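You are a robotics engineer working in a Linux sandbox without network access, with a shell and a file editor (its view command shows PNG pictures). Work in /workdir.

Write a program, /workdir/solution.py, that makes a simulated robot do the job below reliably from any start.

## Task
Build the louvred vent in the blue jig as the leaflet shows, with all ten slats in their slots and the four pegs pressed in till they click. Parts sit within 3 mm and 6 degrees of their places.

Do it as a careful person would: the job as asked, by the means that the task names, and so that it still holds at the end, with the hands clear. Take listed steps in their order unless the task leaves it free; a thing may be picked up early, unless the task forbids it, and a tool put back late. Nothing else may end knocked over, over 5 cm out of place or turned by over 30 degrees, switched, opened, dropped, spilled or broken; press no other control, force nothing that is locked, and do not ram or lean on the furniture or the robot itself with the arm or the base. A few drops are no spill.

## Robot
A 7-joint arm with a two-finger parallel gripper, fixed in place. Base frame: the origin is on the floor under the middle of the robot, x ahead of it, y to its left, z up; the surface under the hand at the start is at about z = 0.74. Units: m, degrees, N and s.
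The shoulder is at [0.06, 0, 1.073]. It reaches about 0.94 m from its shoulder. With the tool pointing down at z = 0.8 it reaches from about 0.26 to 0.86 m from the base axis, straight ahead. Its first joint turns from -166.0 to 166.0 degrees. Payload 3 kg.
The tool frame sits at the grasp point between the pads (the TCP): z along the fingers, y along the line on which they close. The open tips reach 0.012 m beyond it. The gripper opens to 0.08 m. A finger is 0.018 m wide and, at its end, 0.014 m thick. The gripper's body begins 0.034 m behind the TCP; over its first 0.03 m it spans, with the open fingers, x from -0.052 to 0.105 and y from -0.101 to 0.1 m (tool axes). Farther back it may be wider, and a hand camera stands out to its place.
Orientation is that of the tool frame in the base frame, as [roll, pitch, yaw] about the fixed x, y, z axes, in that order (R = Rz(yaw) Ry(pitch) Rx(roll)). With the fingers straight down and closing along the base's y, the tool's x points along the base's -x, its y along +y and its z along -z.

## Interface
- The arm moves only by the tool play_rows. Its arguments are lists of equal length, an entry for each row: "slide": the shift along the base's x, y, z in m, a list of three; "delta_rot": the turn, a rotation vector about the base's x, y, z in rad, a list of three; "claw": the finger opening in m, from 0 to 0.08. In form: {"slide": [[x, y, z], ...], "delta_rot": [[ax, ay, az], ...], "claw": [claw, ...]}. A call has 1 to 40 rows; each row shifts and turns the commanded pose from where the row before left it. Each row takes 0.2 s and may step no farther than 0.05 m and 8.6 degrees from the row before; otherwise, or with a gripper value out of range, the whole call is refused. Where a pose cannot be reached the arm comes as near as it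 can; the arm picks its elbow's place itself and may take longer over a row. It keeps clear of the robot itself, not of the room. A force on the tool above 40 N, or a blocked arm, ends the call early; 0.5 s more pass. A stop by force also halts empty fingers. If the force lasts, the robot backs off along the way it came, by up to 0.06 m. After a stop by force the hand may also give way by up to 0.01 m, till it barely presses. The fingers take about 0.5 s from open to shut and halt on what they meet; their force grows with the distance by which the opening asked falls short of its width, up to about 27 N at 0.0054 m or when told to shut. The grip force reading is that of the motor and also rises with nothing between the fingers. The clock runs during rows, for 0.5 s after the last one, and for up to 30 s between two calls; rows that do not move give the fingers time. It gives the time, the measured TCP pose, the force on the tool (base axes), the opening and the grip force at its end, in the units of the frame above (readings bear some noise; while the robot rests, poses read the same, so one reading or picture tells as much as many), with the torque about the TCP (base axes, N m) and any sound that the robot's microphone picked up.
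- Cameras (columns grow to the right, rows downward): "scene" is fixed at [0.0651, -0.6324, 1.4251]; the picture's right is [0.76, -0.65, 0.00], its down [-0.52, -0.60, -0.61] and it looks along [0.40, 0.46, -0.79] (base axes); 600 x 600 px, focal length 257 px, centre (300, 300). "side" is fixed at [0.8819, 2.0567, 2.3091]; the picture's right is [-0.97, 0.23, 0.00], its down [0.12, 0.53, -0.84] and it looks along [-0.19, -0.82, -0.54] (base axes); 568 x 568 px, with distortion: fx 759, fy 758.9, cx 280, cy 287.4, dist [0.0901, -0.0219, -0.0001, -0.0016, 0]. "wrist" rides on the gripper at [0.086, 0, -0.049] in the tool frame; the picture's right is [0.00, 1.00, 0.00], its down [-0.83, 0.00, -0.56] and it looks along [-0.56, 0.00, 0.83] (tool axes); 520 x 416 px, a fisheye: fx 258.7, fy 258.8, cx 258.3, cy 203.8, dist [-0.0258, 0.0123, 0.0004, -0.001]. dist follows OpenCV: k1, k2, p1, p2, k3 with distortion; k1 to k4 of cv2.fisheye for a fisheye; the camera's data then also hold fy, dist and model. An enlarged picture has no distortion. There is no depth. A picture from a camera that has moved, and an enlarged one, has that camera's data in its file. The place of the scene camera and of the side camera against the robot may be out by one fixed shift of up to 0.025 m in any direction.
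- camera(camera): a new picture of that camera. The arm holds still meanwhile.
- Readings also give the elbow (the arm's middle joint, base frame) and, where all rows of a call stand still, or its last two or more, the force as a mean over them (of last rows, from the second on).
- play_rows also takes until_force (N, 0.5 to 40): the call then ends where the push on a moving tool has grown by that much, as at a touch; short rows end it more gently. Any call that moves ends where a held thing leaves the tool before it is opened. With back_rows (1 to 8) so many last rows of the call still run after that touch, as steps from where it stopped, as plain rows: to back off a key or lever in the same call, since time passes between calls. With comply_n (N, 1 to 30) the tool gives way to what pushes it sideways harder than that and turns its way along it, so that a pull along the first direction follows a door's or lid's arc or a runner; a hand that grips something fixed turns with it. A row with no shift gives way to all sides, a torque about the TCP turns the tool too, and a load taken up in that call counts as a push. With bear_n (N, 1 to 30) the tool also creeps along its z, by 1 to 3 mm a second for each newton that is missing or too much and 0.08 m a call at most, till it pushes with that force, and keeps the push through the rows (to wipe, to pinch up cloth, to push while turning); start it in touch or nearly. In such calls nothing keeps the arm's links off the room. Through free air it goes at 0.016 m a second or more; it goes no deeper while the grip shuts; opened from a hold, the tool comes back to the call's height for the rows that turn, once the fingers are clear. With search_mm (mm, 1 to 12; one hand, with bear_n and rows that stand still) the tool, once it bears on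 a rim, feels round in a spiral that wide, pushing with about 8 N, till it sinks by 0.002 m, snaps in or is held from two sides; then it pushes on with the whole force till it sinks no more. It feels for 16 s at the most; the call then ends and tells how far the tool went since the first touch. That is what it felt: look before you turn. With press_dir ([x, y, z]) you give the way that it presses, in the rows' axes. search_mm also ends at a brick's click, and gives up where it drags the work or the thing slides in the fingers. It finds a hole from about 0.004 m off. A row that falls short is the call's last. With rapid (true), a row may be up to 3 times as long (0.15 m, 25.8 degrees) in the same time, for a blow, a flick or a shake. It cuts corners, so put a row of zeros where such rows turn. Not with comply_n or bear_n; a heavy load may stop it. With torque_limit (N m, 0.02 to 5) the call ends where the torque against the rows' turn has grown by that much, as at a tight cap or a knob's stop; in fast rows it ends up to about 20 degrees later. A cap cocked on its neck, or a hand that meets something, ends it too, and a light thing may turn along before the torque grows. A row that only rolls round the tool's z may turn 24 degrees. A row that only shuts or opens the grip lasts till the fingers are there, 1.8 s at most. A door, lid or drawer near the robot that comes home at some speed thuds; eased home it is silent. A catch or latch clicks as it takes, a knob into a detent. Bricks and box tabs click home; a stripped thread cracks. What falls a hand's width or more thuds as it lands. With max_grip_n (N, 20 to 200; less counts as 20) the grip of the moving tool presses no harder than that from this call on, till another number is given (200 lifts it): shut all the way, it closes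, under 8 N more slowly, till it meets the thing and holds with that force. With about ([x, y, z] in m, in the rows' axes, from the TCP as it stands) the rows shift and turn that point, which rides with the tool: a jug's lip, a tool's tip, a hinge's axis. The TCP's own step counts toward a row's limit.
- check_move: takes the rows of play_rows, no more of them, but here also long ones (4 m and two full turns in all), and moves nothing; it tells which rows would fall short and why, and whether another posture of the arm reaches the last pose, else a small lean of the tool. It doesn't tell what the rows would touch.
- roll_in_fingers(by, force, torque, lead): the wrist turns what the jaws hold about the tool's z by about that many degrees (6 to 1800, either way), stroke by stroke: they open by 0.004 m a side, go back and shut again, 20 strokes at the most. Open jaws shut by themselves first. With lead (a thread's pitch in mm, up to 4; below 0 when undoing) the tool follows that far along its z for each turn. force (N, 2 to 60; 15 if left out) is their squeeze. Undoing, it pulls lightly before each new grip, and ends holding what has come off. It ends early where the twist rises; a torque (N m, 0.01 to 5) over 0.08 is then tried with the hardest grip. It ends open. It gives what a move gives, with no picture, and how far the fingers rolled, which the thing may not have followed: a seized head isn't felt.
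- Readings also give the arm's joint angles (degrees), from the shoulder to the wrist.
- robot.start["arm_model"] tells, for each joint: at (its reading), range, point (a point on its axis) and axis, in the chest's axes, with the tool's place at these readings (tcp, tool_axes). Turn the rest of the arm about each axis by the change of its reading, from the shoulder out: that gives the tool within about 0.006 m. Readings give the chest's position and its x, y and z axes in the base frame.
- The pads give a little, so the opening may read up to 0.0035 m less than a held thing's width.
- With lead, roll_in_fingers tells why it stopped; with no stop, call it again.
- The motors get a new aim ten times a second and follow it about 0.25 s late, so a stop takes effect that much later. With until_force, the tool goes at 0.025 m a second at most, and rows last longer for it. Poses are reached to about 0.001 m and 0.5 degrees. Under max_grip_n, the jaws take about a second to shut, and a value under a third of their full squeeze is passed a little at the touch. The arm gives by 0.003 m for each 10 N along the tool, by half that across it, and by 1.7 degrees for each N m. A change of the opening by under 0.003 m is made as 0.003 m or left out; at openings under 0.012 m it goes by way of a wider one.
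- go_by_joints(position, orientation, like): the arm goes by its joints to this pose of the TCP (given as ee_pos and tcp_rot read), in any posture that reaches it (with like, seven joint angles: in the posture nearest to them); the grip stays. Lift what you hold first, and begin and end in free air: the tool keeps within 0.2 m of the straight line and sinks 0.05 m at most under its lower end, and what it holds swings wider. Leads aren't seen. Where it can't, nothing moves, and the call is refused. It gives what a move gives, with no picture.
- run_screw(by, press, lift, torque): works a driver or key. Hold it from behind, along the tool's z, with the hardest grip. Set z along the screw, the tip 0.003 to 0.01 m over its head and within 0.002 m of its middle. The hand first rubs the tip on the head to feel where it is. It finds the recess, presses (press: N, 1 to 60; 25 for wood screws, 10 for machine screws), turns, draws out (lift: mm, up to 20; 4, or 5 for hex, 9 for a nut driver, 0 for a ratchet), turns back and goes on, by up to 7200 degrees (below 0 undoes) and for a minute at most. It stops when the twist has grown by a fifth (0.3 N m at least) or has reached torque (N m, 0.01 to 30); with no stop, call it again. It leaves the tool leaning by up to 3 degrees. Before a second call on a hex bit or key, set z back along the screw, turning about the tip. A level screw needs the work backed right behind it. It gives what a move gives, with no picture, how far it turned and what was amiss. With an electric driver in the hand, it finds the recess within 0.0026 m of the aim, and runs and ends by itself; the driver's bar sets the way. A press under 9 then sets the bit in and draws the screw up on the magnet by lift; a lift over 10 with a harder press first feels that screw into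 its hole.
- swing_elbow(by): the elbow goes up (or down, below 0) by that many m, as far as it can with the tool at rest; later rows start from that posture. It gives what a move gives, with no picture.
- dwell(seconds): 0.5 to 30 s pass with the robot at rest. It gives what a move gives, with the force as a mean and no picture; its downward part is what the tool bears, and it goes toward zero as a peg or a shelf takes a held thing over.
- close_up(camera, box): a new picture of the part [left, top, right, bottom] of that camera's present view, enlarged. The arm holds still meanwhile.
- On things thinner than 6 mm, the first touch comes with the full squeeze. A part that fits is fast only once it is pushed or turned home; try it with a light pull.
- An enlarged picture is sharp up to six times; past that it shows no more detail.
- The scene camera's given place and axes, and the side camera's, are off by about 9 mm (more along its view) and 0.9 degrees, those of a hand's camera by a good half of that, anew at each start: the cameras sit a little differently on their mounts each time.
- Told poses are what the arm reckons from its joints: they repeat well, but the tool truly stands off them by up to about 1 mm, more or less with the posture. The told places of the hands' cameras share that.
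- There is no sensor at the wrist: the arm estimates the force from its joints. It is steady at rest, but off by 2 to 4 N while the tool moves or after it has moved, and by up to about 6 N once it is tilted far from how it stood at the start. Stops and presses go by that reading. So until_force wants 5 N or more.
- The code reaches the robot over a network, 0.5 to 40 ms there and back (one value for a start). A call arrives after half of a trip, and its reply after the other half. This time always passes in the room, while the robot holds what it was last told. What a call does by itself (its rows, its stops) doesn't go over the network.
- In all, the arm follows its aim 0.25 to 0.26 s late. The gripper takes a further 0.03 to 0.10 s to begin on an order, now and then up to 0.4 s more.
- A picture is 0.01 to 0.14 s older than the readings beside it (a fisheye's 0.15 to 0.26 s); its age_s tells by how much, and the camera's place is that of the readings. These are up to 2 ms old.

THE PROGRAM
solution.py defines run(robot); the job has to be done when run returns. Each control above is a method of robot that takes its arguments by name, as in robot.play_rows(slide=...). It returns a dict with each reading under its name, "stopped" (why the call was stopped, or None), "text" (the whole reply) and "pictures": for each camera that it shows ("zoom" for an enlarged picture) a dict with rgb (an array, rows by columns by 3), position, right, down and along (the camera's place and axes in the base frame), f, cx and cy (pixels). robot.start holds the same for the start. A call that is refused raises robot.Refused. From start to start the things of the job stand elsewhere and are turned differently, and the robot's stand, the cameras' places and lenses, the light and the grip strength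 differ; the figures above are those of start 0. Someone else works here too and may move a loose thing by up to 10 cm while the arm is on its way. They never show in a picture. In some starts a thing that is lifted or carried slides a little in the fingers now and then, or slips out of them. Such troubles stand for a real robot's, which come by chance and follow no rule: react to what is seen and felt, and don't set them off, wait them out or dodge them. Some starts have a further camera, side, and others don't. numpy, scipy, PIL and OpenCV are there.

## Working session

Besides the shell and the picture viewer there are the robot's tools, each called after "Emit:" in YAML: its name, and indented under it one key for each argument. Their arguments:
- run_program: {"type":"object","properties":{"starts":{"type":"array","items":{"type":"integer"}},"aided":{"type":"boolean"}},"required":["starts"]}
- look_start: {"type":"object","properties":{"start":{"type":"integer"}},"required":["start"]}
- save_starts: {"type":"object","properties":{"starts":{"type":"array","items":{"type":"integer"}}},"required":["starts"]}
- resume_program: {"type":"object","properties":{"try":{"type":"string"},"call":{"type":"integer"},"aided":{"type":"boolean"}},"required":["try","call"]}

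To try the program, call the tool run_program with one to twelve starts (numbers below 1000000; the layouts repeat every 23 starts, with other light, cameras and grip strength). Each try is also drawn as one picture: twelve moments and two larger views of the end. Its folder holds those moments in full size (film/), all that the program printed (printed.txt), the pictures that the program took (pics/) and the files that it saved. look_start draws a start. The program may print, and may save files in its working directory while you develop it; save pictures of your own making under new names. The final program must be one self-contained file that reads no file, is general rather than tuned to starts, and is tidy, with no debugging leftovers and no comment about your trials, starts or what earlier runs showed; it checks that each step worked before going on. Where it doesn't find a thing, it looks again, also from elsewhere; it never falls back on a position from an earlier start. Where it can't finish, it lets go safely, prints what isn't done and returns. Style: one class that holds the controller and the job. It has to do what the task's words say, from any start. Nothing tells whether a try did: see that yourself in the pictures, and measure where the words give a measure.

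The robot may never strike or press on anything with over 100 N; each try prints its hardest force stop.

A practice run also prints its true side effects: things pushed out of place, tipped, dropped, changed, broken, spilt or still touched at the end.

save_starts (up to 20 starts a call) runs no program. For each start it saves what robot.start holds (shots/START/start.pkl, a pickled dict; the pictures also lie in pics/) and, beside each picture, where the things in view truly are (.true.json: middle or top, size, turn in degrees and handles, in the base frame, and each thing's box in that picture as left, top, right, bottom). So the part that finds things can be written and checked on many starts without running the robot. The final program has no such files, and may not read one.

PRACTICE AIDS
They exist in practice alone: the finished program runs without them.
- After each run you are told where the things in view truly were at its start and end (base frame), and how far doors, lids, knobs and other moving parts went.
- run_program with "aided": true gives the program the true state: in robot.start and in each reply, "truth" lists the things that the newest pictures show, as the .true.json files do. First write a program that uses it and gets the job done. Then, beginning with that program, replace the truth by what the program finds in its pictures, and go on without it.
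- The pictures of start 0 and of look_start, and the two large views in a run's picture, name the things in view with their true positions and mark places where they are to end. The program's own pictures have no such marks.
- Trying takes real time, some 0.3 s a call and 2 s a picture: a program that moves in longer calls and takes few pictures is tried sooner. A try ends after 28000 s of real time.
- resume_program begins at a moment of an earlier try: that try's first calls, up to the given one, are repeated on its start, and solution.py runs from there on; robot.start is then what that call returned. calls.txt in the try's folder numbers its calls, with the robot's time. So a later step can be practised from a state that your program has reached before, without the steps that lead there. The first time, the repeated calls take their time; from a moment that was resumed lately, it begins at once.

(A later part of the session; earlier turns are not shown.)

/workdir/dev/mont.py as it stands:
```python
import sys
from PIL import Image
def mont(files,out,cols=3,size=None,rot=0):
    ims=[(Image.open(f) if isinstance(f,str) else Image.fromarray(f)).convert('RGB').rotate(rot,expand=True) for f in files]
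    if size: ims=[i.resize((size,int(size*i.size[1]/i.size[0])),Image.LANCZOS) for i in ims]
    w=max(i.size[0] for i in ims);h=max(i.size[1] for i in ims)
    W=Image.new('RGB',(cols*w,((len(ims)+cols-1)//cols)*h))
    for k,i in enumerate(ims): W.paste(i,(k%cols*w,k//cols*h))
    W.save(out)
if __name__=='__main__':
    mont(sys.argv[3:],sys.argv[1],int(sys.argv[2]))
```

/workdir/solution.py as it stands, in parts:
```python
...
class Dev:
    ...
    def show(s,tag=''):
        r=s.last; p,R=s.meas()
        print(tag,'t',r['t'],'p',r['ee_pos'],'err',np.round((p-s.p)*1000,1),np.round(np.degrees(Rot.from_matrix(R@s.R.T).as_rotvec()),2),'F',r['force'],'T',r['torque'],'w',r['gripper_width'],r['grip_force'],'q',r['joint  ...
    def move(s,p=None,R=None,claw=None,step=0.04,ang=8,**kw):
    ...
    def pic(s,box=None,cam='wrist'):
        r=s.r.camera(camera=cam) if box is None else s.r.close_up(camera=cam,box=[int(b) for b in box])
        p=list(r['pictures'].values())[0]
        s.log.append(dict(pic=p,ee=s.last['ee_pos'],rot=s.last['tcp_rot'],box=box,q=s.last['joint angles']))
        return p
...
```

View /tmp/a.png

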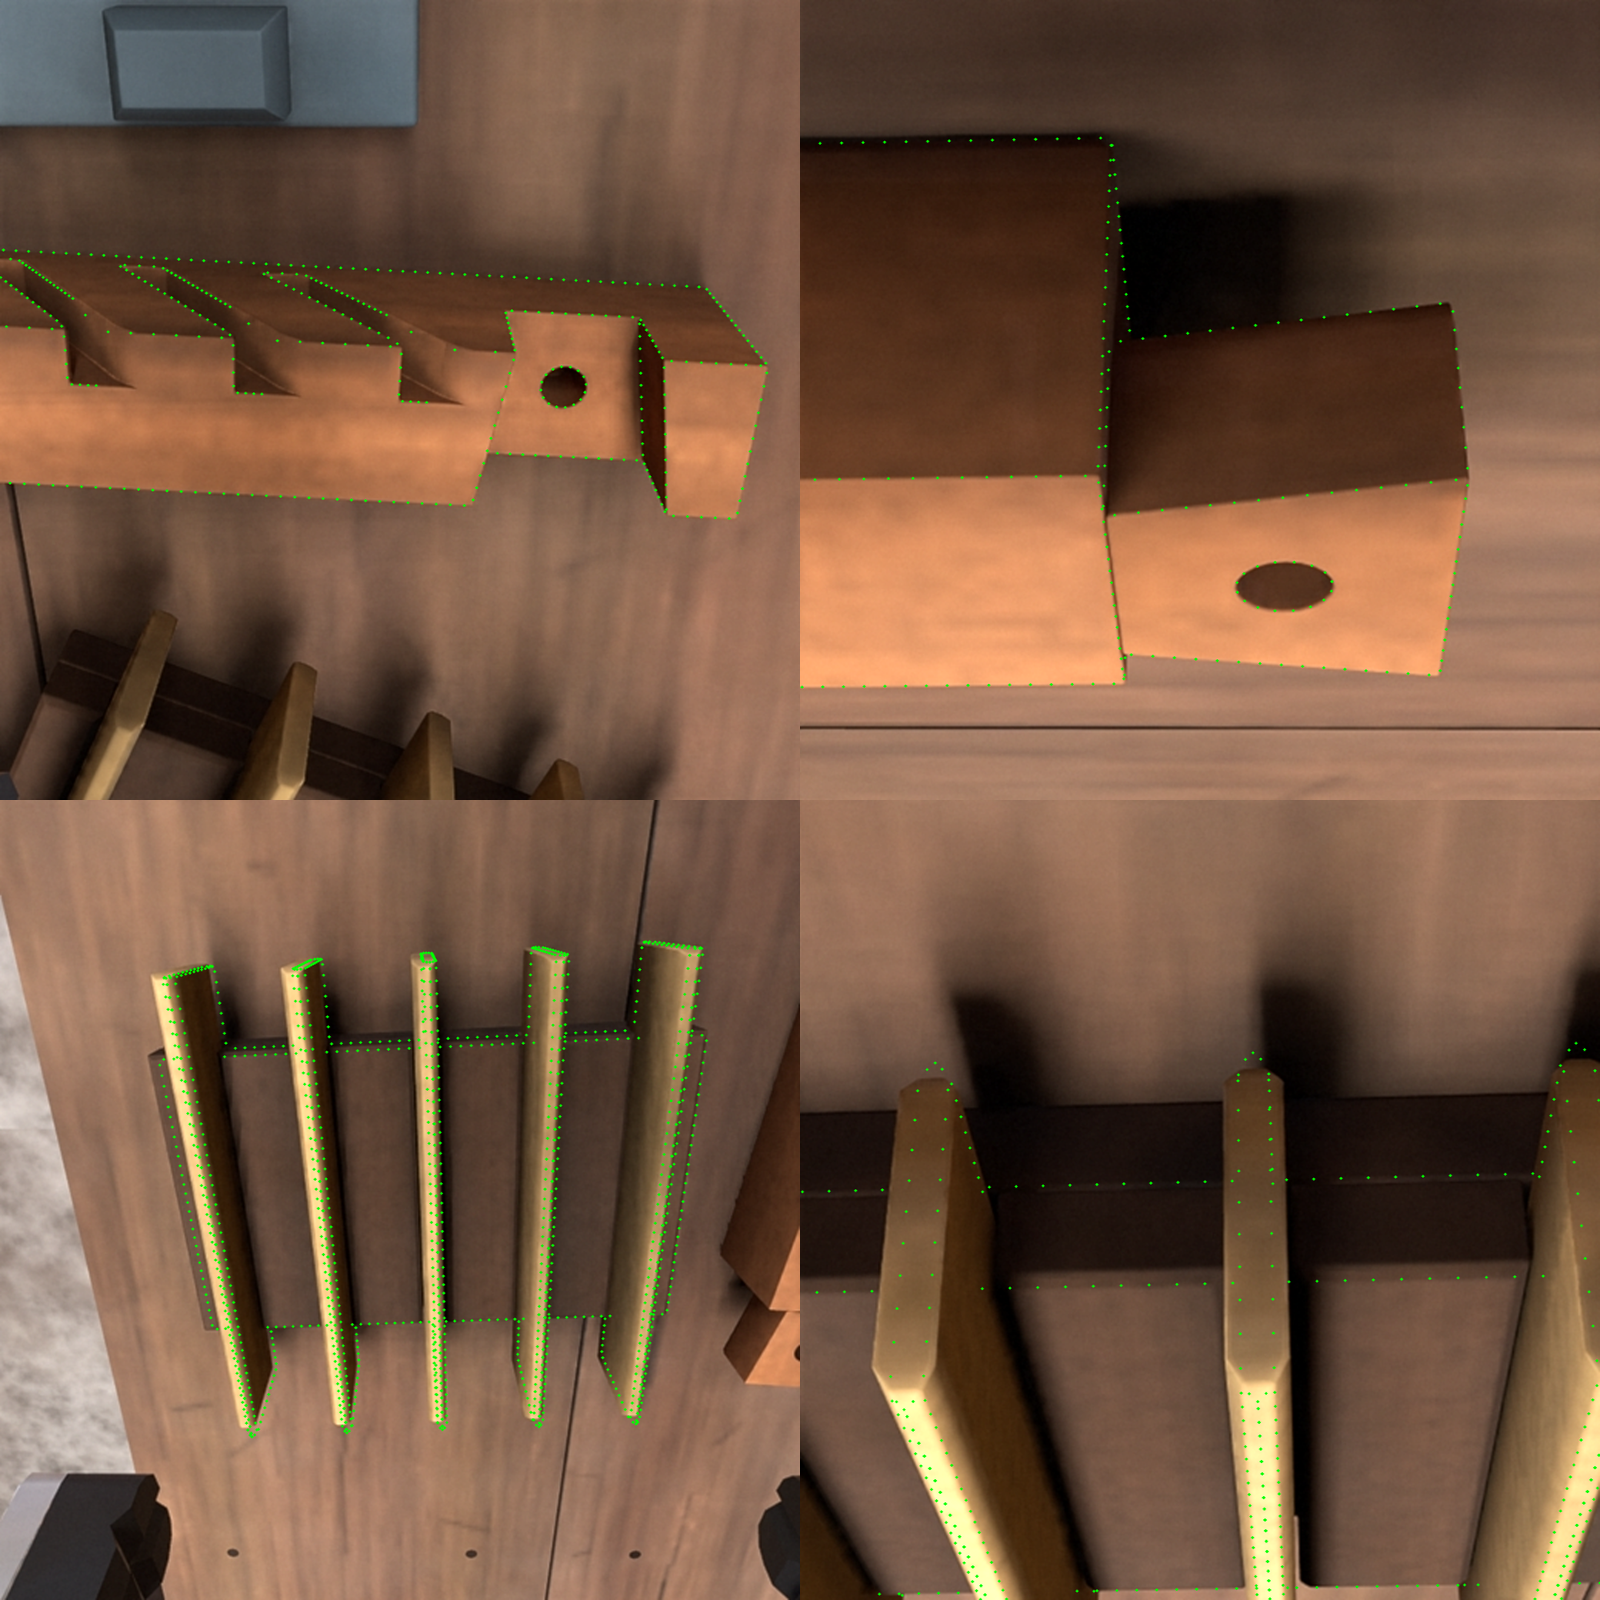

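```bash
mkdir -p /workdir/src && cd /workdir
cat > src/a_head.py <<'EOF'
"""Builds the louvred vent in the blue jig: stiles, rails, slats, cover strips, pegs.

Everything is found with the wrist camera, by fitting models of the parts to the edges in
its pictures. Lengths are in mm and angles in degrees; a pose is a 4 x 4 matrix. The jig's
frame has its origin on the middle of the base plate, x along the stiles to the robot's
right and y away from the robot.
"""
from types import SimpleNamespace as Item

import cv2
import numpy as np
from scipy.optimize import least_squares
from scipy.spatial import ConvexHull
from scipy.spatial.transform import Rotation

# ---------------------------------------------------------------- poses


def shift(x=0.0, y=0.0, z=0.0):
    pose = np.eye(4)
    pose[:3, 3] = x, y, z
    return pose


def posed(rotation, place=(0, 0, 0)):
    pose = shift(*place)
    pose[:3, :3] = rotation
    return pose


def turn(axis, degrees):
    return posed(Rotation.from_euler(axis, degrees, degrees=True).as_matrix())


def twist(vector):
    """The pose given by a shift and a rotation vector (rad)."""
    return posed(Rotation.from_rotvec(vector[3:]).as_matrix(), vector[:3])


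def inverse(pose):
    return posed(pose[:3, :3].T, -pose[:3, :3].T @ pose[:3, 3])


def carry(pose, points):
    return np.asarray(points, float) @ pose[:3, :3].T + pose[:3, 3]


def rotvec(pose):
    return Rotation.from_matrix(pose[:3, :3]).as_rotvec()


def apart(first, second):
    """Distance and angle between two poses."""
    angle = np.linalg.norm(rotvec(inverse(first) @ second))
    return np.linalg.norm(first[:3, 3] - second[:3, 3]), np.degrees(angle)


def bearing(vector):
    return np.degrees(np.arctan2(vector[1], vector[0]))


def wrap(degrees, period=360.0):
    return (degrees + period / 2) % period - period / 2


def unit(vectors):
    return vectors / np.maximum(np.linalg.norm(vectors, axis=-1, keepdims=True), 1e-12)


EOF
cat > src/b_shapes.py <<'EOF'
# ---------------------------------------------------------------- models of the parts

JIG_THICKNESS = 8.8
STILE_Y, RAIL_X, FRAME_TOP, STRIP_TOP = 80.0, 168.0, 40.0, 52.0
SLOT_LEAN = 40.0
SLOT_X = 28.0 * (np.arange(10) - 4.5)  # middles of the slots, half way up a stile
SLAT_HALF = np.array([74.5, 3.0, 18.0])
RACK_PITCH, RACK_FLOOR, RACK_TOP = 32.65, 12.0, 22.0
PEG_PROFILE = ((-44, 2.5), (-38, 4.0), (0, 4.0)), ((0, 8.0), (12, 8.0), (16, 4.2))


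def rectangle(x0, x1, y0, y1, z):
    return np.array([[x0, y0, z], [x1, y0, z], [x1, y1, z], [x0, y1, z]], float)


def cuboid(x0, x1, y0, y1, z0, z1):
    return np.vstack([rectangle(x0, x1, y0, y1, z0), rectangle(x0, x1, y0, y1, z1)])


def ring(x, y, z, radius, corners=16):
    angle = np.arange(corners) * 2 * np.pi / corners
    return np.c_[x + radius * np.cos(angle), y + radius * np.sin(angle), np.full(corners, z)]


def level(corners, z):
    return np.c_[np.array(corners, float), np.full(len(corners), z)]


def chain(corners, closed=True):
    corners = np.array(corners, float)
    return list(zip(corners, np.roll(corners, -1, 0)))[:None if closed else -1]


def cage(bottom, top):
    return chain(bottom) + chain(top) + list(zip(bottom, top))


def beads(start, end, step):
    count = max(1, int(np.linalg.norm(end - start) / step))
    return start + (np.arange(count)[:, None] + 0.5) / count * (end - start)


def make_shape(colour, solids, creases=(), step=2.0):
    """A body made of convex solids. Its outline is told by colour, its creases by shade.

    `rims` holds points on the solids' edges, with the edge's direction and the normals of
    the two faces; `creases` holds points and directions.
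    """
    planes, rims = [], []
    for corners in solids:
        hull = ConvexHull(corners)
        planes.append(np.unique(hull.equations.round(6), axis=0))
        for face, others in enumerate(hull.neighbors):
            for k, other in enumerate(others):
                normals = hull.equations[[face, other], :3]
                if face < other and normals[0] @ normals[1] < 0.9999:
                    a, b = corners[np.delete(hull.simplices[face], k)]
                    rims += [[point, unit(b - a), *normals] for point in beads(a, b, step)]
    lines = [[point, unit(b - a)] for a, b in creases for point in beads(a, b, step)]
    corners = np.vstack(solids)
    return Item(colour=colour, solids=solids, planes=planes, corners=corners, rims=np.array(rims),
                creases=np.array(lines).reshape(-1, 2, 3), low=corners.min(0), high=corners.max(0))


def jig_shape():
    solids = [cuboid(-219.7, 219.7, -117.6, 117.6, -JIG_THICKNESS, 0)]
    creases = chain(solids[0][4:]) + chain(rectangle(-132.2, 132.2, -61.5, 61.5, 5))
    for mirror in ((1, 1, 1), (1, -1, 1), (-1, 1, 1), (-1, -1, 1)):
        for x0, x1, y0, y1 in ((100, 170, 95.6, 115), (198.9, 217.1, 65, 95)):
            foot = cuboid(x0, x1, y0, y1, 0, 9) * mirror
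            top = rectangle(x0 + 2.8, x1 - 2.8, y0 + 2.8, y1 - 2.8, 14) * mirror
            solids.append(np.vstack([foot, top]))
            creases += chain(foot[:4]) + chain(top)
        creases += chain(ring(208.3, 29.9, 0.2, 4) * mirror)
    return make_shape("blue", solids, creases, step=4.0)


def stile_shape(side):
    """The near stile (side 1) has its slots towards +y; the far one is its mirror image."""
    slope = np.tan(np.radians(SLOT_LEAN))
    back = [(-150.55, -15), (150.55, -15), (153.9, 5), (-153.9, 5)]
    solids = [cuboid(-198, 198, -15, 15, 0, 5.7), np.vstack([level(back, 0), level(back, 40)])]
    creases = chain(level(back[:2], 40), False)
    for end in ((1, 1, 1), (-1, 1, 1)):
        horn = [(180.45, 15), (198, 15), (198, -15), (185.45, -15)]
        socket = [(180.45, 15), (155.55, 15), (150.55, -15), (185.45, -15)]
        solids += [np.vstack([level(horn, 0), level(horn, 40)]) * end, cuboid(149, 198, -15, 15, 0, 19.9) * end]
        floor, top = level(socket, 19.9) * end, level(socket, 40) * end
        creases += chain(level(horn, 40) * end) + chain(floor) + list(zip(floor, top)) + [(top[1], top[2])]
        creases += chain(ring(RAIL_X, 0, 19.9, 4.4) * end)
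    left = [(-155.55, 5.7), (-155.55, 40)]
    for x in [*SLOT_X, None]:
        right = [(155.55, 5.7), (155.55, 40)] if x is None else \
            [(x - 4.7 - 14.3 * slope, 5.7), (x - 4.7 + 17 * slope, 37), (x + 10.6, 40)]
        solids.append(np.array([(p, y, z) for p, z in left + right for y in (4.5, 15)]))
        creases += chain([(left[-1][0], 15, 40), (right[-1][0], 15, 40)], False)
        if x is not None:
            creases += chain([(x + 10.6, 15, 40), (x + 10.6, 5, 40), (x + 19, 5, 40)], False)
            left = [(x + 4.7 - 14.3 * slope, 5.7), (x + 4.7 + 17.5 * slope, 37.5), (x + 22.8, 40)]
    mirror = np.array([1, side, 1])
    return make_shape("orange", [s * mirror for s in solids], [(a * mirror, b * mirror) for a, b in creases])


def rail_shape():
    body = cuboid(-64.8, 64.8, -18, 18, 0, 39.7)
    solids, creases = [body], chain(body[4:])[::2] + list(zip(body[:4], body[4:]))
    for end in (1, -1):
        tail = [(64.8 * end, 12), (95 * end, 16.95), (95 * end, -16.95), (64.8 * end, -12)]
        solids.append(np.vstack([level(tail, 21), level(tail, 39.7)]))
        creases += chain(level(tail, 39.7), False) + chain(ring(STILE_Y * end, 0, 39.7, 4.35))
    return make_shape("orange", solids, creases)


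def drilled_shape(colour, length, width, height, hole_x):
    body = cuboid(-length / 2, length / 2, -width / 2, width / 2, 0, height)
    holes = chain(ring(hole_x, 0, height, 4.5)) + chain(ring(-hole_x, 0, height, 4.5))
    return make_shape(colour, [body], chain(body[4:]) + holes)


def slat_shape():
    x, y, z = SLAT_HALF
    return make_shape("straw", [np.vstack([cuboid(-x, x, -y, y, 2 - z, z - 2), cuboid(-x, x, -1.5, 1.5, -z, z)])],
                      step=1.0)


def peg_shape():
    """Stands on its point, with the origin under its head."""
    return make_shape("brown", [np.vstack([ring(0, 0, z, r, 24) for z, r in part]) for part in PEG_PROFILE], step=1.0)


def finger_shape(side):
    """One finger, with its pad's face at y = 0."""
    pad = cuboid(-10, 10, -0.5, 15, -11, 13)
    shank = np.vstack([rectangle(-10, 10, 6, 17, -8), rectangle(-12, 12, 15, 28, -27)])
    return make_shape(None, [s * (1, side, 1) for s in (pad, shank, cuboid(-12, 12, 3, 28, -45, -24))], step=6.0)


SHAPES = {"jig": jig_shape(), "near stile": stile_shape(1), "far stile": stile_shape(-1), "rail": rail_shape(),
          "strip": drilled_shape("orange", 396, 30, 12, RAIL_X), "block": drilled_shape("tan", 84, 40, 36, 22),
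          "slat": slat_shape(), "peg": peg_shape()}
FINGERS = {side: finger_shape(side) for side in (1, -1)}

EOF
cat > src/c_vision.py <<'EOF'
# ---------------------------------------------------------------- pictures


def pixels(view, points):
    local = carry(inverse(view.pose), points)
    return view.focal * local[..., :2] / np.maximum(local[..., 2:], 1.0) + view.centre


def sample(image, places):
    places = places.astype(np.float32)
    return cv2.remap(image, places[..., 0], places[..., 1], cv2.INTER_LINEAR, borderMode=cv2.BORDER_REPLICATE)


def hues(rgb):
    """Colour without brightness: log(R / G) and log(G / B)."""
    return -np.diff(np.log(rgb + 3.0), axis=-1)


def hidden(points, eye, shape):
    """Which points the shape hides from the eye (all in the shape's frame)."""
    result = np.zeros(len(points), bool)
    for planes in shape.planes:
        near = points @ planes[:, :3].T + planes[:, 3] + 0.05
        drop = near - (planes[:, :3] @ eye + planes[:, 3] + 0.05)
        crossing = near / np.where(np.abs(drop) < 1e-9, 1e-9, drop)
        result |= np.where(drop > 0, crossing, 0).max(1).clip(0) < np.where(drop > 0, 1, crossing).min(1).clip(max=1)
    return result


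def model_edges(view, shape, pose, outline, covers=()):
    """The visible points of the outline or the creases, their pixels and the normals there."""
    eye = carry(inverse(pose), view.pose[:3, 3])
    rows = shape.rims if outline else shape.creases
    if outline:
        facing = np.einsum("ijk,ik->ij", rows[:, 2:], eye - rows[:, 0]) > 0
        rows = rows[facing[:, 0] != facing[:, 1]]
    at = pixels(view, carry(pose, rows[:, 0]))
    rows = rows[((at > 4) & (at < np.array(view.image.shape[1::-1]) - 5)).all(1)]
    across = unit(np.cross(rows[:, 1], eye - rows[:, 0]))
    if outline:
        across *= np.sign(np.einsum("ij,ij->i", across, rows[:, 2] + rows[:, 3]))[:, None]
        behind = rows[:, 0] + 0.4 * across
        seen = ~hidden(behind + 500 * unit(behind - eye), eye, shape)
    else:
        seen = ~hidden(rows[:, 0], eye, shape)
    for cover, place in [*view.fingers, *covers]:
        into = inverse(place) @ pose
        seen[seen] = ~hidden(carry(into, rows[seen, 0]), carry(into, eye), cover)
    points, along, across = rows[seen, 0], rows[seen, 1], across[seen]
    at, ahead, beside = (pixels(view, carry(pose, points + 0.1 * step)) for step in (0, along, across))
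    normals = unit(ahead - at)[:, ::-1] * (1, -1)
    return points, at, normals * np.sign(np.einsum("ij,ij->i", normals, beside - at))[:, None]


def match_edges(view, shape, pose, outline, reach, covers=()):
    """Looks for the picture's edges within `reach` mm of the model's."""
    points, at, normals = model_edges(view, shape, pose, outline, covers)
    if not len(points):
        return None
    scale = view.focal / carry(inverse(view.pose) @ pose, points)[:, 2].clip(20)
    span = np.clip(reach * scale, 2.0, 70.0)
    steps = np.arange(-np.ceil(span.max()) - 4, np.ceil(span.max()) + 5)
    line = at[:, None] + normals[:, None] * steps[:, None]
    sideways = [offset * (normals[:, None, ::-1] * (1, -1)) for offset in (-1.5, 0, 1.5)]
    profile = sum(sample(view.image, line + offset) for offset in sideways) / 3
    slope = np.linalg.norm(profile[:, 2:] - profile[:, :-2], axis=2) / 2
    before, here, after, steps = slope[:, 1:-3], slope[:, 2:-2], slope[:, 3:-1], steps[3:-3]
    worth = here / (here + 6) * (here >= before) * (here > after) * (here > 1.5) * (np.abs(steps) <= span[:, None])
    if outline:
        likeness = sum(sample(view.masks[shape.colour], line + offset) for offset in sideways) / 3
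        worth = np.sqrt(worth) * (likeness[:, :-6] - likeness[:, 6:]).clip(0)
    best = np.arange(len(at)), (worth * np.exp(-0.5 * (steps / span[:, None]) ** 2)).argmax(1)
    bend = np.minimum(before[best] - 2 * here[best] + after[best], -1e-6)
    offset = steps[best[1]] + (0.5 * (before[best] - after[best]) / bend).clip(-0.5, 0.5)
    return Item(view=view, points=points, normals=normals, found=at + normals * offset[:, None], span=span,
                weight=np.where(worth[best] > 0.15, worth[best], 0.0))


def misses(match, pose):
    """How many pixels the found edges lie off the model's."""
    return np.einsum("ij,ij->i", pixels(match.view, carry(pose, match.points)) - match.found, match.normals)


def fit_pose(views, shape, pose, slack, reaches, covers=()):
    """Moves the pose till the model's edges lie on the pictures'.

    `slack` tells how far the pose is expected to be off along and about its own axes.
    Returns the pose and the share of the model's edges that the pictures bear out.
    """
    stiffness = 1 / np.maximum(np.r_[slack[:3], np.radians(slack[3:])], 1e-7) ** 2
    nudges = np.diag([1e-2] * 3 + [1e-4] * 3)
    change, matches = np.zeros(6), []
    for reach in reaches:
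        kinds = (True, False) if reach <= 2.5 and len(shape.creases) else (True,)
        matches = [match_edges(view, shape, pose @ twist(change), kind, reach, covers)
                   for view in views for kind in kinds]
        matches = [match for match in matches if match]
        if not matches:
            return pose, 0.0
        weight, span = (np.concatenate([getattr(m, key) for m in matches]) for key in ("weight", "span"))
        for tolerance in (0.8, 0.4, 0.25, 0.25):
            errors = [np.concatenate([misses(m, pose @ twist(change + nudge)) for m in matches])
                      for nudge in (0, *nudges)]
            slopes = (np.array(errors[1:]) - errors[0]) / nudges.diagonal()[:, None]
            trust = slopes * weight / (1 + (errors[0] / (tolerance * span)) ** 2) ** 2 / span
            change -= np.linalg.solve(trust @ slopes.T + np.diag(stiffness), trust @ errors[0] + stiffness * change)
    pose = pose @ twist(change)
    agree = np.concatenate([(np.abs(misses(m, pose)) < 0.5 * m.span) & (m.weight > 0) for m in matches])
    return pose, agree.mean() * min(1.0, len(agree) / 30)


def plan_view(view, image, frame, half, step):
    """The image as seen from straight above, on the frame's xy plane, and where it is valid."""
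    x, y = np.meshgrid(np.arange(-half[0], half[0] + 1e-6, step), np.arange(-half[1], half[1] + 1e-6, step))
    at = pixels(view, carry(frame, np.stack([x, y, 0 * x], -1)))
    valid = ((at >= 0) & (at <= np.array(image.shape[1::-1]) - 1)).all(-1)
    return sample(image, at.clip(-1e4, 1e4)), valid


def blobs(mask, half, step, least):
    """The points (mm) of each patch in a plan view that covers at least `least` square mm."""
    count, labels, stats, _ = cv2.connectedComponentsWithStats(mask.astype(np.uint8), connectivity=4)
    return [(np.argwhere(labels == k)[:, ::-1] * step - half).astype(np.float32)
            for k in range(1, count) if stats[k, cv2.CC_STAT_AREA] * step ** 2 >= least]


def oblong(points):
    """Pose, length and width of the smallest rectangle round the points."""
    middle, (length, width), angle = cv2.minAreaRect(points)
    if length < width:
        length, width, angle = width, length, angle + 90
    return shift(*middle) @ turn("z", angle), length, width


EOF
cat > src/d_arm.py <<'EOF'
# ---------------------------------------------------------------- the robot

BENCH_GUESS = 740.0
DOWN = posed(np.diag([-1.0, 1.0, -1.0]))  # fingers down, camera looking towards +x
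CAMERA_MOUNT = shift(86, 0, -49) @ turn("y", -34.175) @ turn("z", 90)


def heading_and_lean(tool):
    """Splits the tool's attitude into a turn about the vertical and a lean."""
    attitude = tool @ DOWN
    x, y, z, w = Rotation.from_matrix(attitude[:3, :3]).as_quat()
    heading = np.degrees(2 * np.arctan2(z, w))
    return heading, rotvec(turn("z", -heading) @ attitude)


class VentBuilder:
    """The controller and the job."""

    def __init__(self, robot):
        self.robot = robot
        self.reading = robot.start
        self.lens = robot.start["pictures"]["wrist"]
        self.aim = self.tool
        self.opening = 80.0
        self.mount = CAMERA_MOUNT
        self.bench = BENCH_GUESS
        self.jig = None
        self.palette = None

    # ------------------------------------------------------------ kinematics

    @property
    def tool(self):
        attitude = Rotation.from_euler("xyz", self.reading["tcp_rot"], degrees=True)
        return posed(attitude.as_matrix(), 1000 * np.array(self.reading["ee_pos"]))

    @property
    def width(self):
        return 1000 * self.reading["gripper_width"]

    @property
    def joints(self):
        return np.array(self.reading["joint angles"], float)

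    def arm_chain(self, joints):
        """The tool's poses and Jacobians (m, rad) for rows of joint angles."""
        model = self.robot.start["arm_model"]
        rotation = np.tile(np.array(self.robot.start["chest axes"], float).T, (len(joints), 1, 1))
        origin = np.tile(np.array(self.robot.start["chest position"], float), (len(joints), 1))
        axes, points = [], []
        for k, (axis, point) in enumerate(zip(unit(np.array(model["axis"])), np.array(model["point"]))):
            axes.append(rotation @ axis)
            points.append(rotation @ point + origin)
            angles = np.radians(joints[:, k] - model["at"][k])
            rotation = rotation @ Rotation.from_rotvec(angles[:, None] * axis).as_matrix()
            origin = points[-1] - rotation @ point
        place = rotation @ np.array(model["tcp"]) + origin
        columns = [np.hstack([np.cross(axis, place - point), axis]) for axis, point in zip(axes, points)]
        return rotation @ np.array(model["tool_axes"]).T, place, np.stack(columns, -1)

    def postures(self, tools):
        """Elbow-up joint angles for tool poses, and the room (degrees) they leave to the limits."""
        tools = np.array(tools)
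        low, high = np.array(self.robot.start["arm_model"]["range"], float).T
        low[3] = 30.0  # the arm is at full stretch
        joints = np.tile([0.0, 10, 0, 120, 0, 55, 0], (len(tools), 1))
        joints[:, 0] = bearing([tools[:, 0, 3] - 60, tools[:, 1, 3]])
        middle = (low[6] + high[6]) / 2
        joints[:, 6] = middle + wrap(joints[:, 0] - [heading_and_lean(tool)[0] for tool in tools] - middle)
        for step in range(40):
            rotation, place, jacobian = self.arm_chain(joints)
            error = np.hstack([tools[:, :3, 3] / 1000 - place,
                               Rotation.from_matrix(tools[:, :3, :3] @ rotation.transpose(0, 2, 1)).as_rotvec()])
            wish = 0.3 * ((low + 20 - joints).clip(0) - (joints - high + 20).clip(0))
            wish[:, 2] -= 0.1 * joints[:, 2]
            wish = np.radians(wish)[..., None] * (step < 32)
            back = jacobian.transpose(0, 2, 1)
            move = wish + back @ np.linalg.solve(jacobian @ back + 1e-4 * np.eye(6), error[..., None] - jacobian @ wish)
            move = np.degrees(move[..., 0])
            joints = (joints + move / np.maximum(1, np.abs(move).max(1, keepdims=True) / 20)).clip(low, high)
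        room = np.minimum(joints - low, high - joints).min(1)
        return joints, np.where(np.abs(error).max(1) < 2e-3, room, -1.0)

    # ------------------------------------------------------------ moving

    def follow(self, path, pace=35.0, spin=7.0, rest=0, **options):
        """Moves through the poses at `pace` mm and `spin` degrees a row; False if it ends early."""
        rows, last = [], self.aim
        for pose in path:
            distance, angle = apart(last, pose)
            count = int(max(1, np.ceil(distance / pace), np.ceil(angle / spin)))
            rows += [np.r_[(pose[:3, 3] - last[:3, 3]) / 1000, rotvec(pose @ inverse(last))] / count] * count
            last = pose
        rows = np.array(rows + [np.zeros(6)] * rest)
        for first in range(0, len(rows), 40):
            part = rows[first:first + 40]
            self.reading = self.robot.play_rows(slide=part[:, :3].tolist(), delta_rot=part[:, 3:].tolist(),
                                                claw=[self.opening / 1000] * len(part), **options)
            if self.reading["stopped"] or "out of reach" in self.reading["text"]:
                self.aim = self.tool
                return False
        self.aim = last
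        return True

    def route(self, start, goal, start_joints, goal_joints):
        """Poses on an arc round the robot, with the wrist turning the way that its range allows."""
        (heading, lean), (last_heading, last_lean) = heading_and_lean(start), heading_and_lean(goal)
        ends = [np.array([bearing(p[:3, 3] - (60, 0, 0)), np.hypot(p[0, 3] - 60, p[1, 3]), p[2, 3]])
                for p in (start, goal)]
        expected = ends[1][0] - ends[0][0] - (goal_joints[6] - start_joints[6])
        swing = expected + wrap(last_heading - heading - expected)
        count = int(max(apart(start, goal)[0] / 28, np.hypot(swing, np.degrees(np.linalg.norm(last_lean - lean))) / 6)) + 1
        path = []
        for share in np.arange(1, count + 1) / count:
            angle, radius, height = ends[0] + share * (ends[1] - ends[0])
            place = carry(shift(60, 0, height) @ turn("z", angle), (radius, 0, 0))
            attitude = turn("z", heading + share * swing) @ twist(np.r_[0, 0, 0, lean + share * (last_lean - lean)])
            path.append(shift(*place) @ attitude @ DOWN)
        return path

    def travel(self, goal):
        joints, _ = self.postures([goal])
        return self.follow(self.route(self.aim, goal, self.joints, joints[0]), rest=2)

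    # ------------------------------------------------------------ looking

    def picture(self, points):
        """An enlarged wrist picture that takes in the points."""
        local = carry(inverse(self.tool @ self.mount), points)
        angle = np.arctan2(np.hypot(local[:, 0], local[:, 1]), local[:, 2])
        angle = angle * np.polyval([*self.lens["dist"][::-1], 1], angle.clip(0, 1.3) ** 2)
        at = self.lens["f"] * angle[:, None] * unit(local[:, :2]) + (self.lens["cx"], self.lens["cy"])
        size = np.array(self.lens["rgb"].shape[1::-1])
        low = np.clip(at.min(0), 0, size - 40)
        box = np.r_[low, np.clip(at.max(0), low + 40, size)].round().astype(int).tolist()
        shot = self.robot.close_up(camera="wrist", box=box)["pictures"]["zoom"]
        return self.make_view(shot)

    def make_view(self, shot):
        axes = Rotation.from_matrix(np.array([shot["right"], shot["down"], shot["along"]]).T).as_matrix()
        tool = posed(axes @ CAMERA_MOUNT[:3, :3].T, self.tool[:3, 3])
        view = Item(tool=tool, pose=tool @ self.mount, focal=shot["f"],
                    centre=np.array([shot["cx"], shot["cy"]]) - 0.5,
                    image=cv2.GaussianBlur(np.asarray(shot["rgb"], np.float32), (0, 0), 0.7),
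                    fingers=[(shape, tool @ shift(0, side * self.width / 2)) for side, shape in FINGERS.items()])
        self.tell_colours(view)
        return view

    def tell_colours(self, view):
        hue = hues(cv2.GaussianBlur(view.image, (0, 0), 0.7))
        view.masks = {"blue": np.clip((0.06 - hue[..., 0]) / 0.1, 0, 1).astype(np.float32)}

    def look_from(self, target, distance, headings, slants=(0,)):
        """Takes the camera to where it looks down on the target; earlier choices are preferred."""
        choices = [shift(*target) @ turn("z", heading) @ turn("y", -slant) @ shift(0, 0, distance) @ DOWN
                   @ turn("y", pitch) @ shift(*-self.mount[:3, 3])
                   for slant in slants for heading in headings for pitch in (20 + slant,)]
        _, room = self.postures(choices)
        return self.travel(choices[np.minimum(room, 15).argmax()])

    # ------------------------------------------------------------ the jig and the camera's mount

    def blue_patch(self, view):
        """Pose, length and width of the largest blue patch within reach on the bench."""
        frame, half = shift(350, 0, self.bench + JIG_THICKNESS), np.array([600, 900])
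        blue, valid = plan_view(view, view.masks["blue"], frame, half, 3.0)
        mask = cv2.morphologyEx(((blue > 0.7) & valid).astype(np.uint8), cv2.MORPH_OPEN, np.ones((9, 9)))
        patches = [points for points in blobs(mask, half, 3.0, 8000) if oblong(points)[1] < 560]
        patches = [points for points in patches if 300 < np.linalg.norm(points.mean(0) + frame[:2, 3]) < 800]
        if not patches:
            return None
        pose, length, width = oblong(max(patches, key=len))
        pose = frame @ pose
        return pose @ turn("z", 180 * (pose[:2, 1] @ pose[:2, 3] < 0)), length, width

    def jig_in(self, view):
        """The jig's pose by this picture alone, or None."""
        patch = self.blue_patch(view)
        if patch is None or abs(patch[1] - 440) > 70 or abs(patch[2] - 236) > 50:
            return None
        pose, share = fit_pose([view], SHAPES["jig"], patch[0], (20, 20, 20, 1, 1, 3), (20, 10, 5, 2.5, 1.5))
        return pose if share > 0.45 else None

    def find_jig(self):
        def below():
            return self.picture(carry(shift(*(self.tool @ self.mount)[:2, 3], self.bench), ring(0, 0, 0, 420)))

        for angle in (None, 0, -35, 35, -70, 70):
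            if angle is not None:
                self.look_from(carry(turn("z", angle), (480, 0, self.bench)), 430, [angle])
            for _ in range(2):
                patch = self.blue_patch(below())
                if patch is None:
                    break
                self.look_from(patch[0][:3, 3], 380, bearing(patch[0][:3, 3]) + np.array([0, 30, -30]))
                self.jig = self.jig_in(self.picture(carry(patch[0], ring(0, 0, 0, 260))))
                if self.jig is not None:
                    return
        raise RuntimeError("the jig was not found")

    def calibrate(self):
        """Finds how the camera sits on the hand, and the jig's exact pose, from views all round."""
        shape, matches, views = SHAPES["jig"], [], []
        away = bearing(self.jig[:3, 1])
        for heading, distance, slant in ((0, 300, 0), (-80, 330, 10), (-40, 290, 25), (0, 260, 35), (50, 290, 25),
                                         (90, 330, 10), (150, 300, 10), (20, 300, -15)):
            self.look_from(self.jig[:3, 3], distance, away + heading + np.array([0, 20, -20, 40, -40]), (slant, 0))
            view = self.picture(carry(self.jig, shape.corners * 1.05))
            pose = self.jig_in(view)
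            if pose is not None:
                views.append(view)
                matches.append(match_edges(view, shape, pose, False, 1.0))
        if len(views) < 5:
            raise RuntimeError("the jig was not seen well enough to calibrate the camera")
        start = shift(*self.jig[:3, 3]) @ turn("z", away - 90)

        def errors(x):
            self.mount = CAMERA_MOUNT @ twist(x[:6])
            self.jig = start @ twist(np.r_[x[6:9], 0, 0, x[9]])
            play = x[10:].reshape(-1, 3)
            for view, offset in zip(views, play):
                view.pose = shift(*offset) @ view.tool @ self.mount
            return np.concatenate([misses(m, self.jig) * m.weight for m in matches] + [np.repeat(play.ravel(), 20)])

        scale = np.r_[[1] * 3, [3e-3] * 3, [1] * 3, 3e-3, [1] * 3 * len(views)]
        rough = least_squares(errors, 0 * scale, x_scale=scale)
        errors(least_squares(errors, rough.x, x_scale=scale, loss="cauchy", f_scale=0.3).x)
        self.bench = self.jig[2, 3] - JIG_THICKNESS
EOF
cat > dev/h_log.py <<'EOF'


# ---- development harness
import pickle, time, os
np.set_printoptions(precision=2, suppress=True, linewidth=200)
LOG = []
_mv = VentBuilder.make_view
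def _make_view(self, shot):
    v = _mv(self, shot)
    v.n = len(LOG)
    LOG.append(dict(shot={k: x for k, x in shot.items() if k != 'rgb'}, reading={k: x for k, x in self.reading.items() if k not in ('pictures', 'text', 'truth')},
                    mount=self.mount.copy(), jig=None if self.jig is None else self.jig.copy()))
    return v
VentBuilder.make_view = _make_view
def dump(b):
    pickle.dump(dict(log=LOG, state={k: v for k, v in b.__dict__.items() if k in ('mount', 'jig', 'bench', 'palette')},
                     start={k: v for k, v in b.robot.start.items() if k != 'pictures'}), open('log.pkl', 'wb'))
EOF
cat > dev/h_survey.py <<'EOF'
def run(robot):
    b = VentBuilder(robot)
    try:
        t=time.time()
        b.find_jig()
        b.calibrate()
        m=inverse(CAMERA_MOUNT)@b.mount
        print('jig',b.jig[:3,3],round(bearing(b.jig[:3,0]),2),'mount',m[:3,3],np.degrees(rotvec(m)),len(LOG),round(time.time()-t))
        for x in (-500,-250,0,250,500):
            c=carry(b.jig,(x,40,0))
            ok=b.look_from(c,420,bearing(b.jig[:3,1])+np.array([0,30,-30,60,-60]),(0,15,30))
            b.picture(carry(b.jig,rectangle(x-220,x+220,-190,270,0)))
            if not ok: print('short',x,b.joints)
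    finally:
        dump(b)
EOF
cat > dev/build.sh <<'EOF'
#!/bin/bash
cd /workdir; cat src/*.py > solution.py
for h in "$@"; do cat dev/h_$h.py >> solution.py; done
python3 -c "import solution"
EOF
chmod +x dev/build.sh; sed -i 's/for pitch in (20 + slant,)\]/for pitch in (20,)]/' src/d_arm.py; dev/build.sh log survey; python3 - <<'EOF'
import sys; sys.path.insert(0,'/workdir')
from solution import *
b=VentBuilder(Item(start=pickle.load(open('/workdir/shots/0/start.pkl','rb'))))
t=time.time();print(b.postures([b.tool,shift(343,-50,883)@DOWN,shift(580,-390,861)@DOWN@turn('y',34)]),time.time()-t)
print(CAMERA_MOUNT)
T=shift(450,0,740) @ turn("z", 0) @ turn("y", -30) @ shift(0, 0, 300) @ DOWN@ turn("y", 20) @ shift(*-b.mount[:3, 3]); print(T, T@b.mount)
EOF
```

```text
(array([[ 14.95, -15.47,   0.  , 146.58,   0.  ,  48.88,  14.95],
       [ -9.99, -23.05,  -0.01, 174.  ,  -0.  ,  26.81, -10.  ],
       [-31.3 ,  51.41,  -0.41,  69.86, -16.74,  88.63, -26.73]]), array([27.42, -1.  , 39.86])) 0.03776955604553223
[[  0.    -0.83  -0.56  86.  ]
 [  1.     0.     0.     0.  ]
 [  0.    -0.56   0.83 -49.  ]
 [  0.     0.     0.     1.  ]]
[[ -0.98   0.     0.17 393.2 ]
 [  0.     1.     0.     0.  ]
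 [ -0.17   0.    -0.98 966.49]
 [  0.     0.     0.     1.  ]] [[ -0.     0.72   0.7  300.  ]
 [  1.     0.     0.     0.  ]
 [ -0.     0.7   -0.72 999.81]
 [  0.     0.     0.     1.  ]]
```

Emit:
run_program:
  starts: [0]
  aided: true

```text
start 0: the program ran to its end; ended at 46 s after 29 calls; force stops 0; side effects: none; picture: runs/006_start0/film.png
truly, at the start (base frame, m): near louvre stile middle [0.467, 0.048, 0.76], turned 177.0 degrees; dovetailed rail middle [0.508, 0.239, 0.76], turned 1.0 degrees; cover strip middle [0.297, -0.226, 0.746], turned -92.0 degrees; louvre slat middle [0.293, 0.237, 0.77], turned 148.0 degrees; louvre slat middle [0.323, 0.223, 0.77], turned 148.0 degrees; louvre slat middle [0.353, 0.209, 0.77], turned 148.0 degrees; louvre slat middle [0.383, 0.195, 0.77], turned 148.0 degrees; louvre slat middle [0.413, 0.181, 0.77], turned 148.0 degrees; far louvre stile middle [0.55, -0.461, 0.76], turned -2.0 degrees; dovetailed rail middle [0.486, -0.599, 0.76], turned -5.0 degrees; cover strip middle [0.614, -0.212, 0.746], turned 87.0 degrees; louvre slat middle [0.287, -0.632, 0.77], turned 0.0 degrees; louvre slat middle [0.32, -0.631, 0.77], turned 0.0 degrees; louvre slat middle [0.352, -0.629, 0.77], turned 0.0 degrees; louvre slat middle [0.385, -0.628, 0.77], turned 0.0 degrees; louvre slat middle [0.418, -0.626, 0.77], turned 0.0 degrees
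truly, at the end (base frame, m): near louvre stile middle [0.467, 0.048, 0.76], turned 177.0 degrees; dovetailed rail middle [0.508, 0.239, 0.76], turned 1.0 degrees; cover strip middle [0.297, -0.226, 0.746], turned -92.0 degrees; louvre slat middle [0.293, 0.237, 0.77], turned 148.0 degrees; louvre slat middle [0.323, 0.223, 0.77], turned 148.0 degrees; louvre slat middle [0.353, 0.209, 0.77], turned 148.0 degrees; louvre slat middle [0.383, 0.195, 0.77], turned 148.0 degrees; louvre slat middle [0.413, 0.181, 0.77], turned 148.0 degrees; far louvre stile middle [0.55, -0.461, 0.76], turned -2.0 degrees; dovetailed rail middle [0.486, -0.599, 0.76], turned -5.0 degrees; cover strip middle [0.614, -0.212, 0.746], turned 87.0 degrees; louvre slat middle [0.287, -0.632, 0.77], turned 0.0 degrees; louvre slat middle [0.32, -0.631, 0.77], turned 0.0 degrees; louvre slat middle [0.352, -0.629, 0.77], turned 0.0 degrees; louvre slat middle [0.385, -0.628, 0.77], turned 0.0 degrees; louvre slat middle [0.418, -0.626, 0.77], turned 0.0 degrees
jig [ 444.26 -210.36  749.18] -89.82 mount [-8.32 -1.46 12.87] [ 0.04 -0.22 -0.24] 10 19
```

```bash
cd /workdir && cat > dev/off.py <<'EOF'
import sys,glob,pickle,time,os,json
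sys.path.insert(0,'/workdir/dev')
from mont import mont
exec(''.join(open(f).read() for f in sorted(glob.glob('/workdir/src/*.py'))))
np.set_printoptions(precision=2, suppress=True, linewidth=200)
class Run:
    def __init__(s,name):
        s.dir=sorted(glob.glob(f'/workdir/runs/{name}*'))[-1] if not name.startswith('/') else name
        d=pickle.load(open(s.dir+'/log.pkl','rb')); s.d=d; s.log=d['log']; s.files=sorted(glob.glob(s.dir+'/pics/*_zoom.png'),key=lambda f:int(os.path.basename(f).split('_')[0]))
        st=dict(d['start']); st['pictures']=pickle.load(open('/workdir/shots/0/start.pkl','rb'))['pictures']
        s.b=VentBuilder(Item(start=st)); s.b.__dict__.update({k:v for k,v in d['state'].items() if v is not None})
    def rgb(s,i): return cv2.imread(s.files[i])[...,::-1].copy()
    def view(s,i):
        s.b.reading=s.log[i]['reading']
        return s.b.make_view({**s.log[i]['shot'],'rgb':s.rgb(i)})
def draw(view,items,gain=1.3,k=2):
    im=cv2.resize(np.clip(view.image*gain,0,255).astype(np.uint8),None,fx=k,fy=k,interpolation=cv2.INTER_CUBIC)
    for shape,pose in items:
        shape=SHAPES.get(shape,shape) if isinstance(shape,str) else shape
        for outline,col in ((False,(0,255,255)),(True,(0,255,0))):
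            if not outline and not len(shape.creases): continue
            for u in model_edges(view,shape,pose,outline)[1]:
                cv2.circle(im,tuple(int(v) for v in np.round(((u+.5)*k-.5)*16)),9*k,col,-1,cv2.LINE_AA,4)
    return im
def pp(T): return np.r_[T[:3,3],np.degrees(rotvec(T))]
EOF
python3 - <<'EOF'
exec(open('/workdir/dev/off.py').read())
r=Run('006'); b=r.b; ims=[]
for i in range(2,10):
    v=r.view(i); p=b.jig_in(v); p2,s=fit_pose([v],SHAPES['jig'],b.jig,(5,5,5,1,1,1),(2,1,1))
    print(i,pp(inverse(b.jig)@p),pp(inverse(b.jig)@p2),round(s,2),v.focal, (1000*r.log[i]['shot']['position']-(v.tool@CAMERA_MOUNT)[:3,3])); ims.append(draw(v,[('jig',b.jig)],k=1))
mont(ims,'/tmp/a.png',4,450)
EOF
```

```text
2 [ 0.22  0.02  0.06 -0.06  0.01 -0.05] [ 0.21  0.02  0.06 -0.06  0.   -0.05] 0.95 269.6 [-0.22 -0.67 -1.8 ]
3 [ 0.05  0.14  0.17 -0.02 -0.07  0.05] [ 0.05  0.13  0.18 -0.02 -0.07  0.05] 0.92 340.0 [-0.32 -0.51 -1.7 ]
4 [-0.24  0.02  0.06 -0.05 -0.1  -0.01] [-0.24  0.02  0.06 -0.05 -0.1  -0.01] 0.94 202.9 [-0.33 -0.8  -1.6 ]
5 [-0.09 -0.15  0.18  0.01  0.    0.02] [-0.09 -0.15  0.17  0.01 -0.    0.02] 0.91 153.6 [-0.11 -0.39 -2.08]
6 [-0.32  0.1  -0.06 -0.03  0.01 -0.01] [-0.31  0.09 -0.06 -0.03  0.01 -0.01] 0.92 215.2 [-0.09 -0.55 -2.02]
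7 [ 0.13 -0.24 -0.6  -0.13  0.05 -0.  ] [ 0.11 -0.23 -0.55 -0.11  0.03  0.  ] 0.92 358.5 [-0.11 -0.41 -1.7 ]
8 [-0.29  0.02 -0.38 -0.06 -0.01  0.03] [-0.28  0.02 -0.37 -0.06 -0.    0.03] 0.98 206.0 [-0.51 -0.7  -1.69]
9 [ 0.3   0.12  0.43 -0.13  0.03 -0.01] [ 0.29  0.13  0.43 -0.13  0.03 -0.01] 0.96 229.5 [-0.13 -0.8  -1.97]
```

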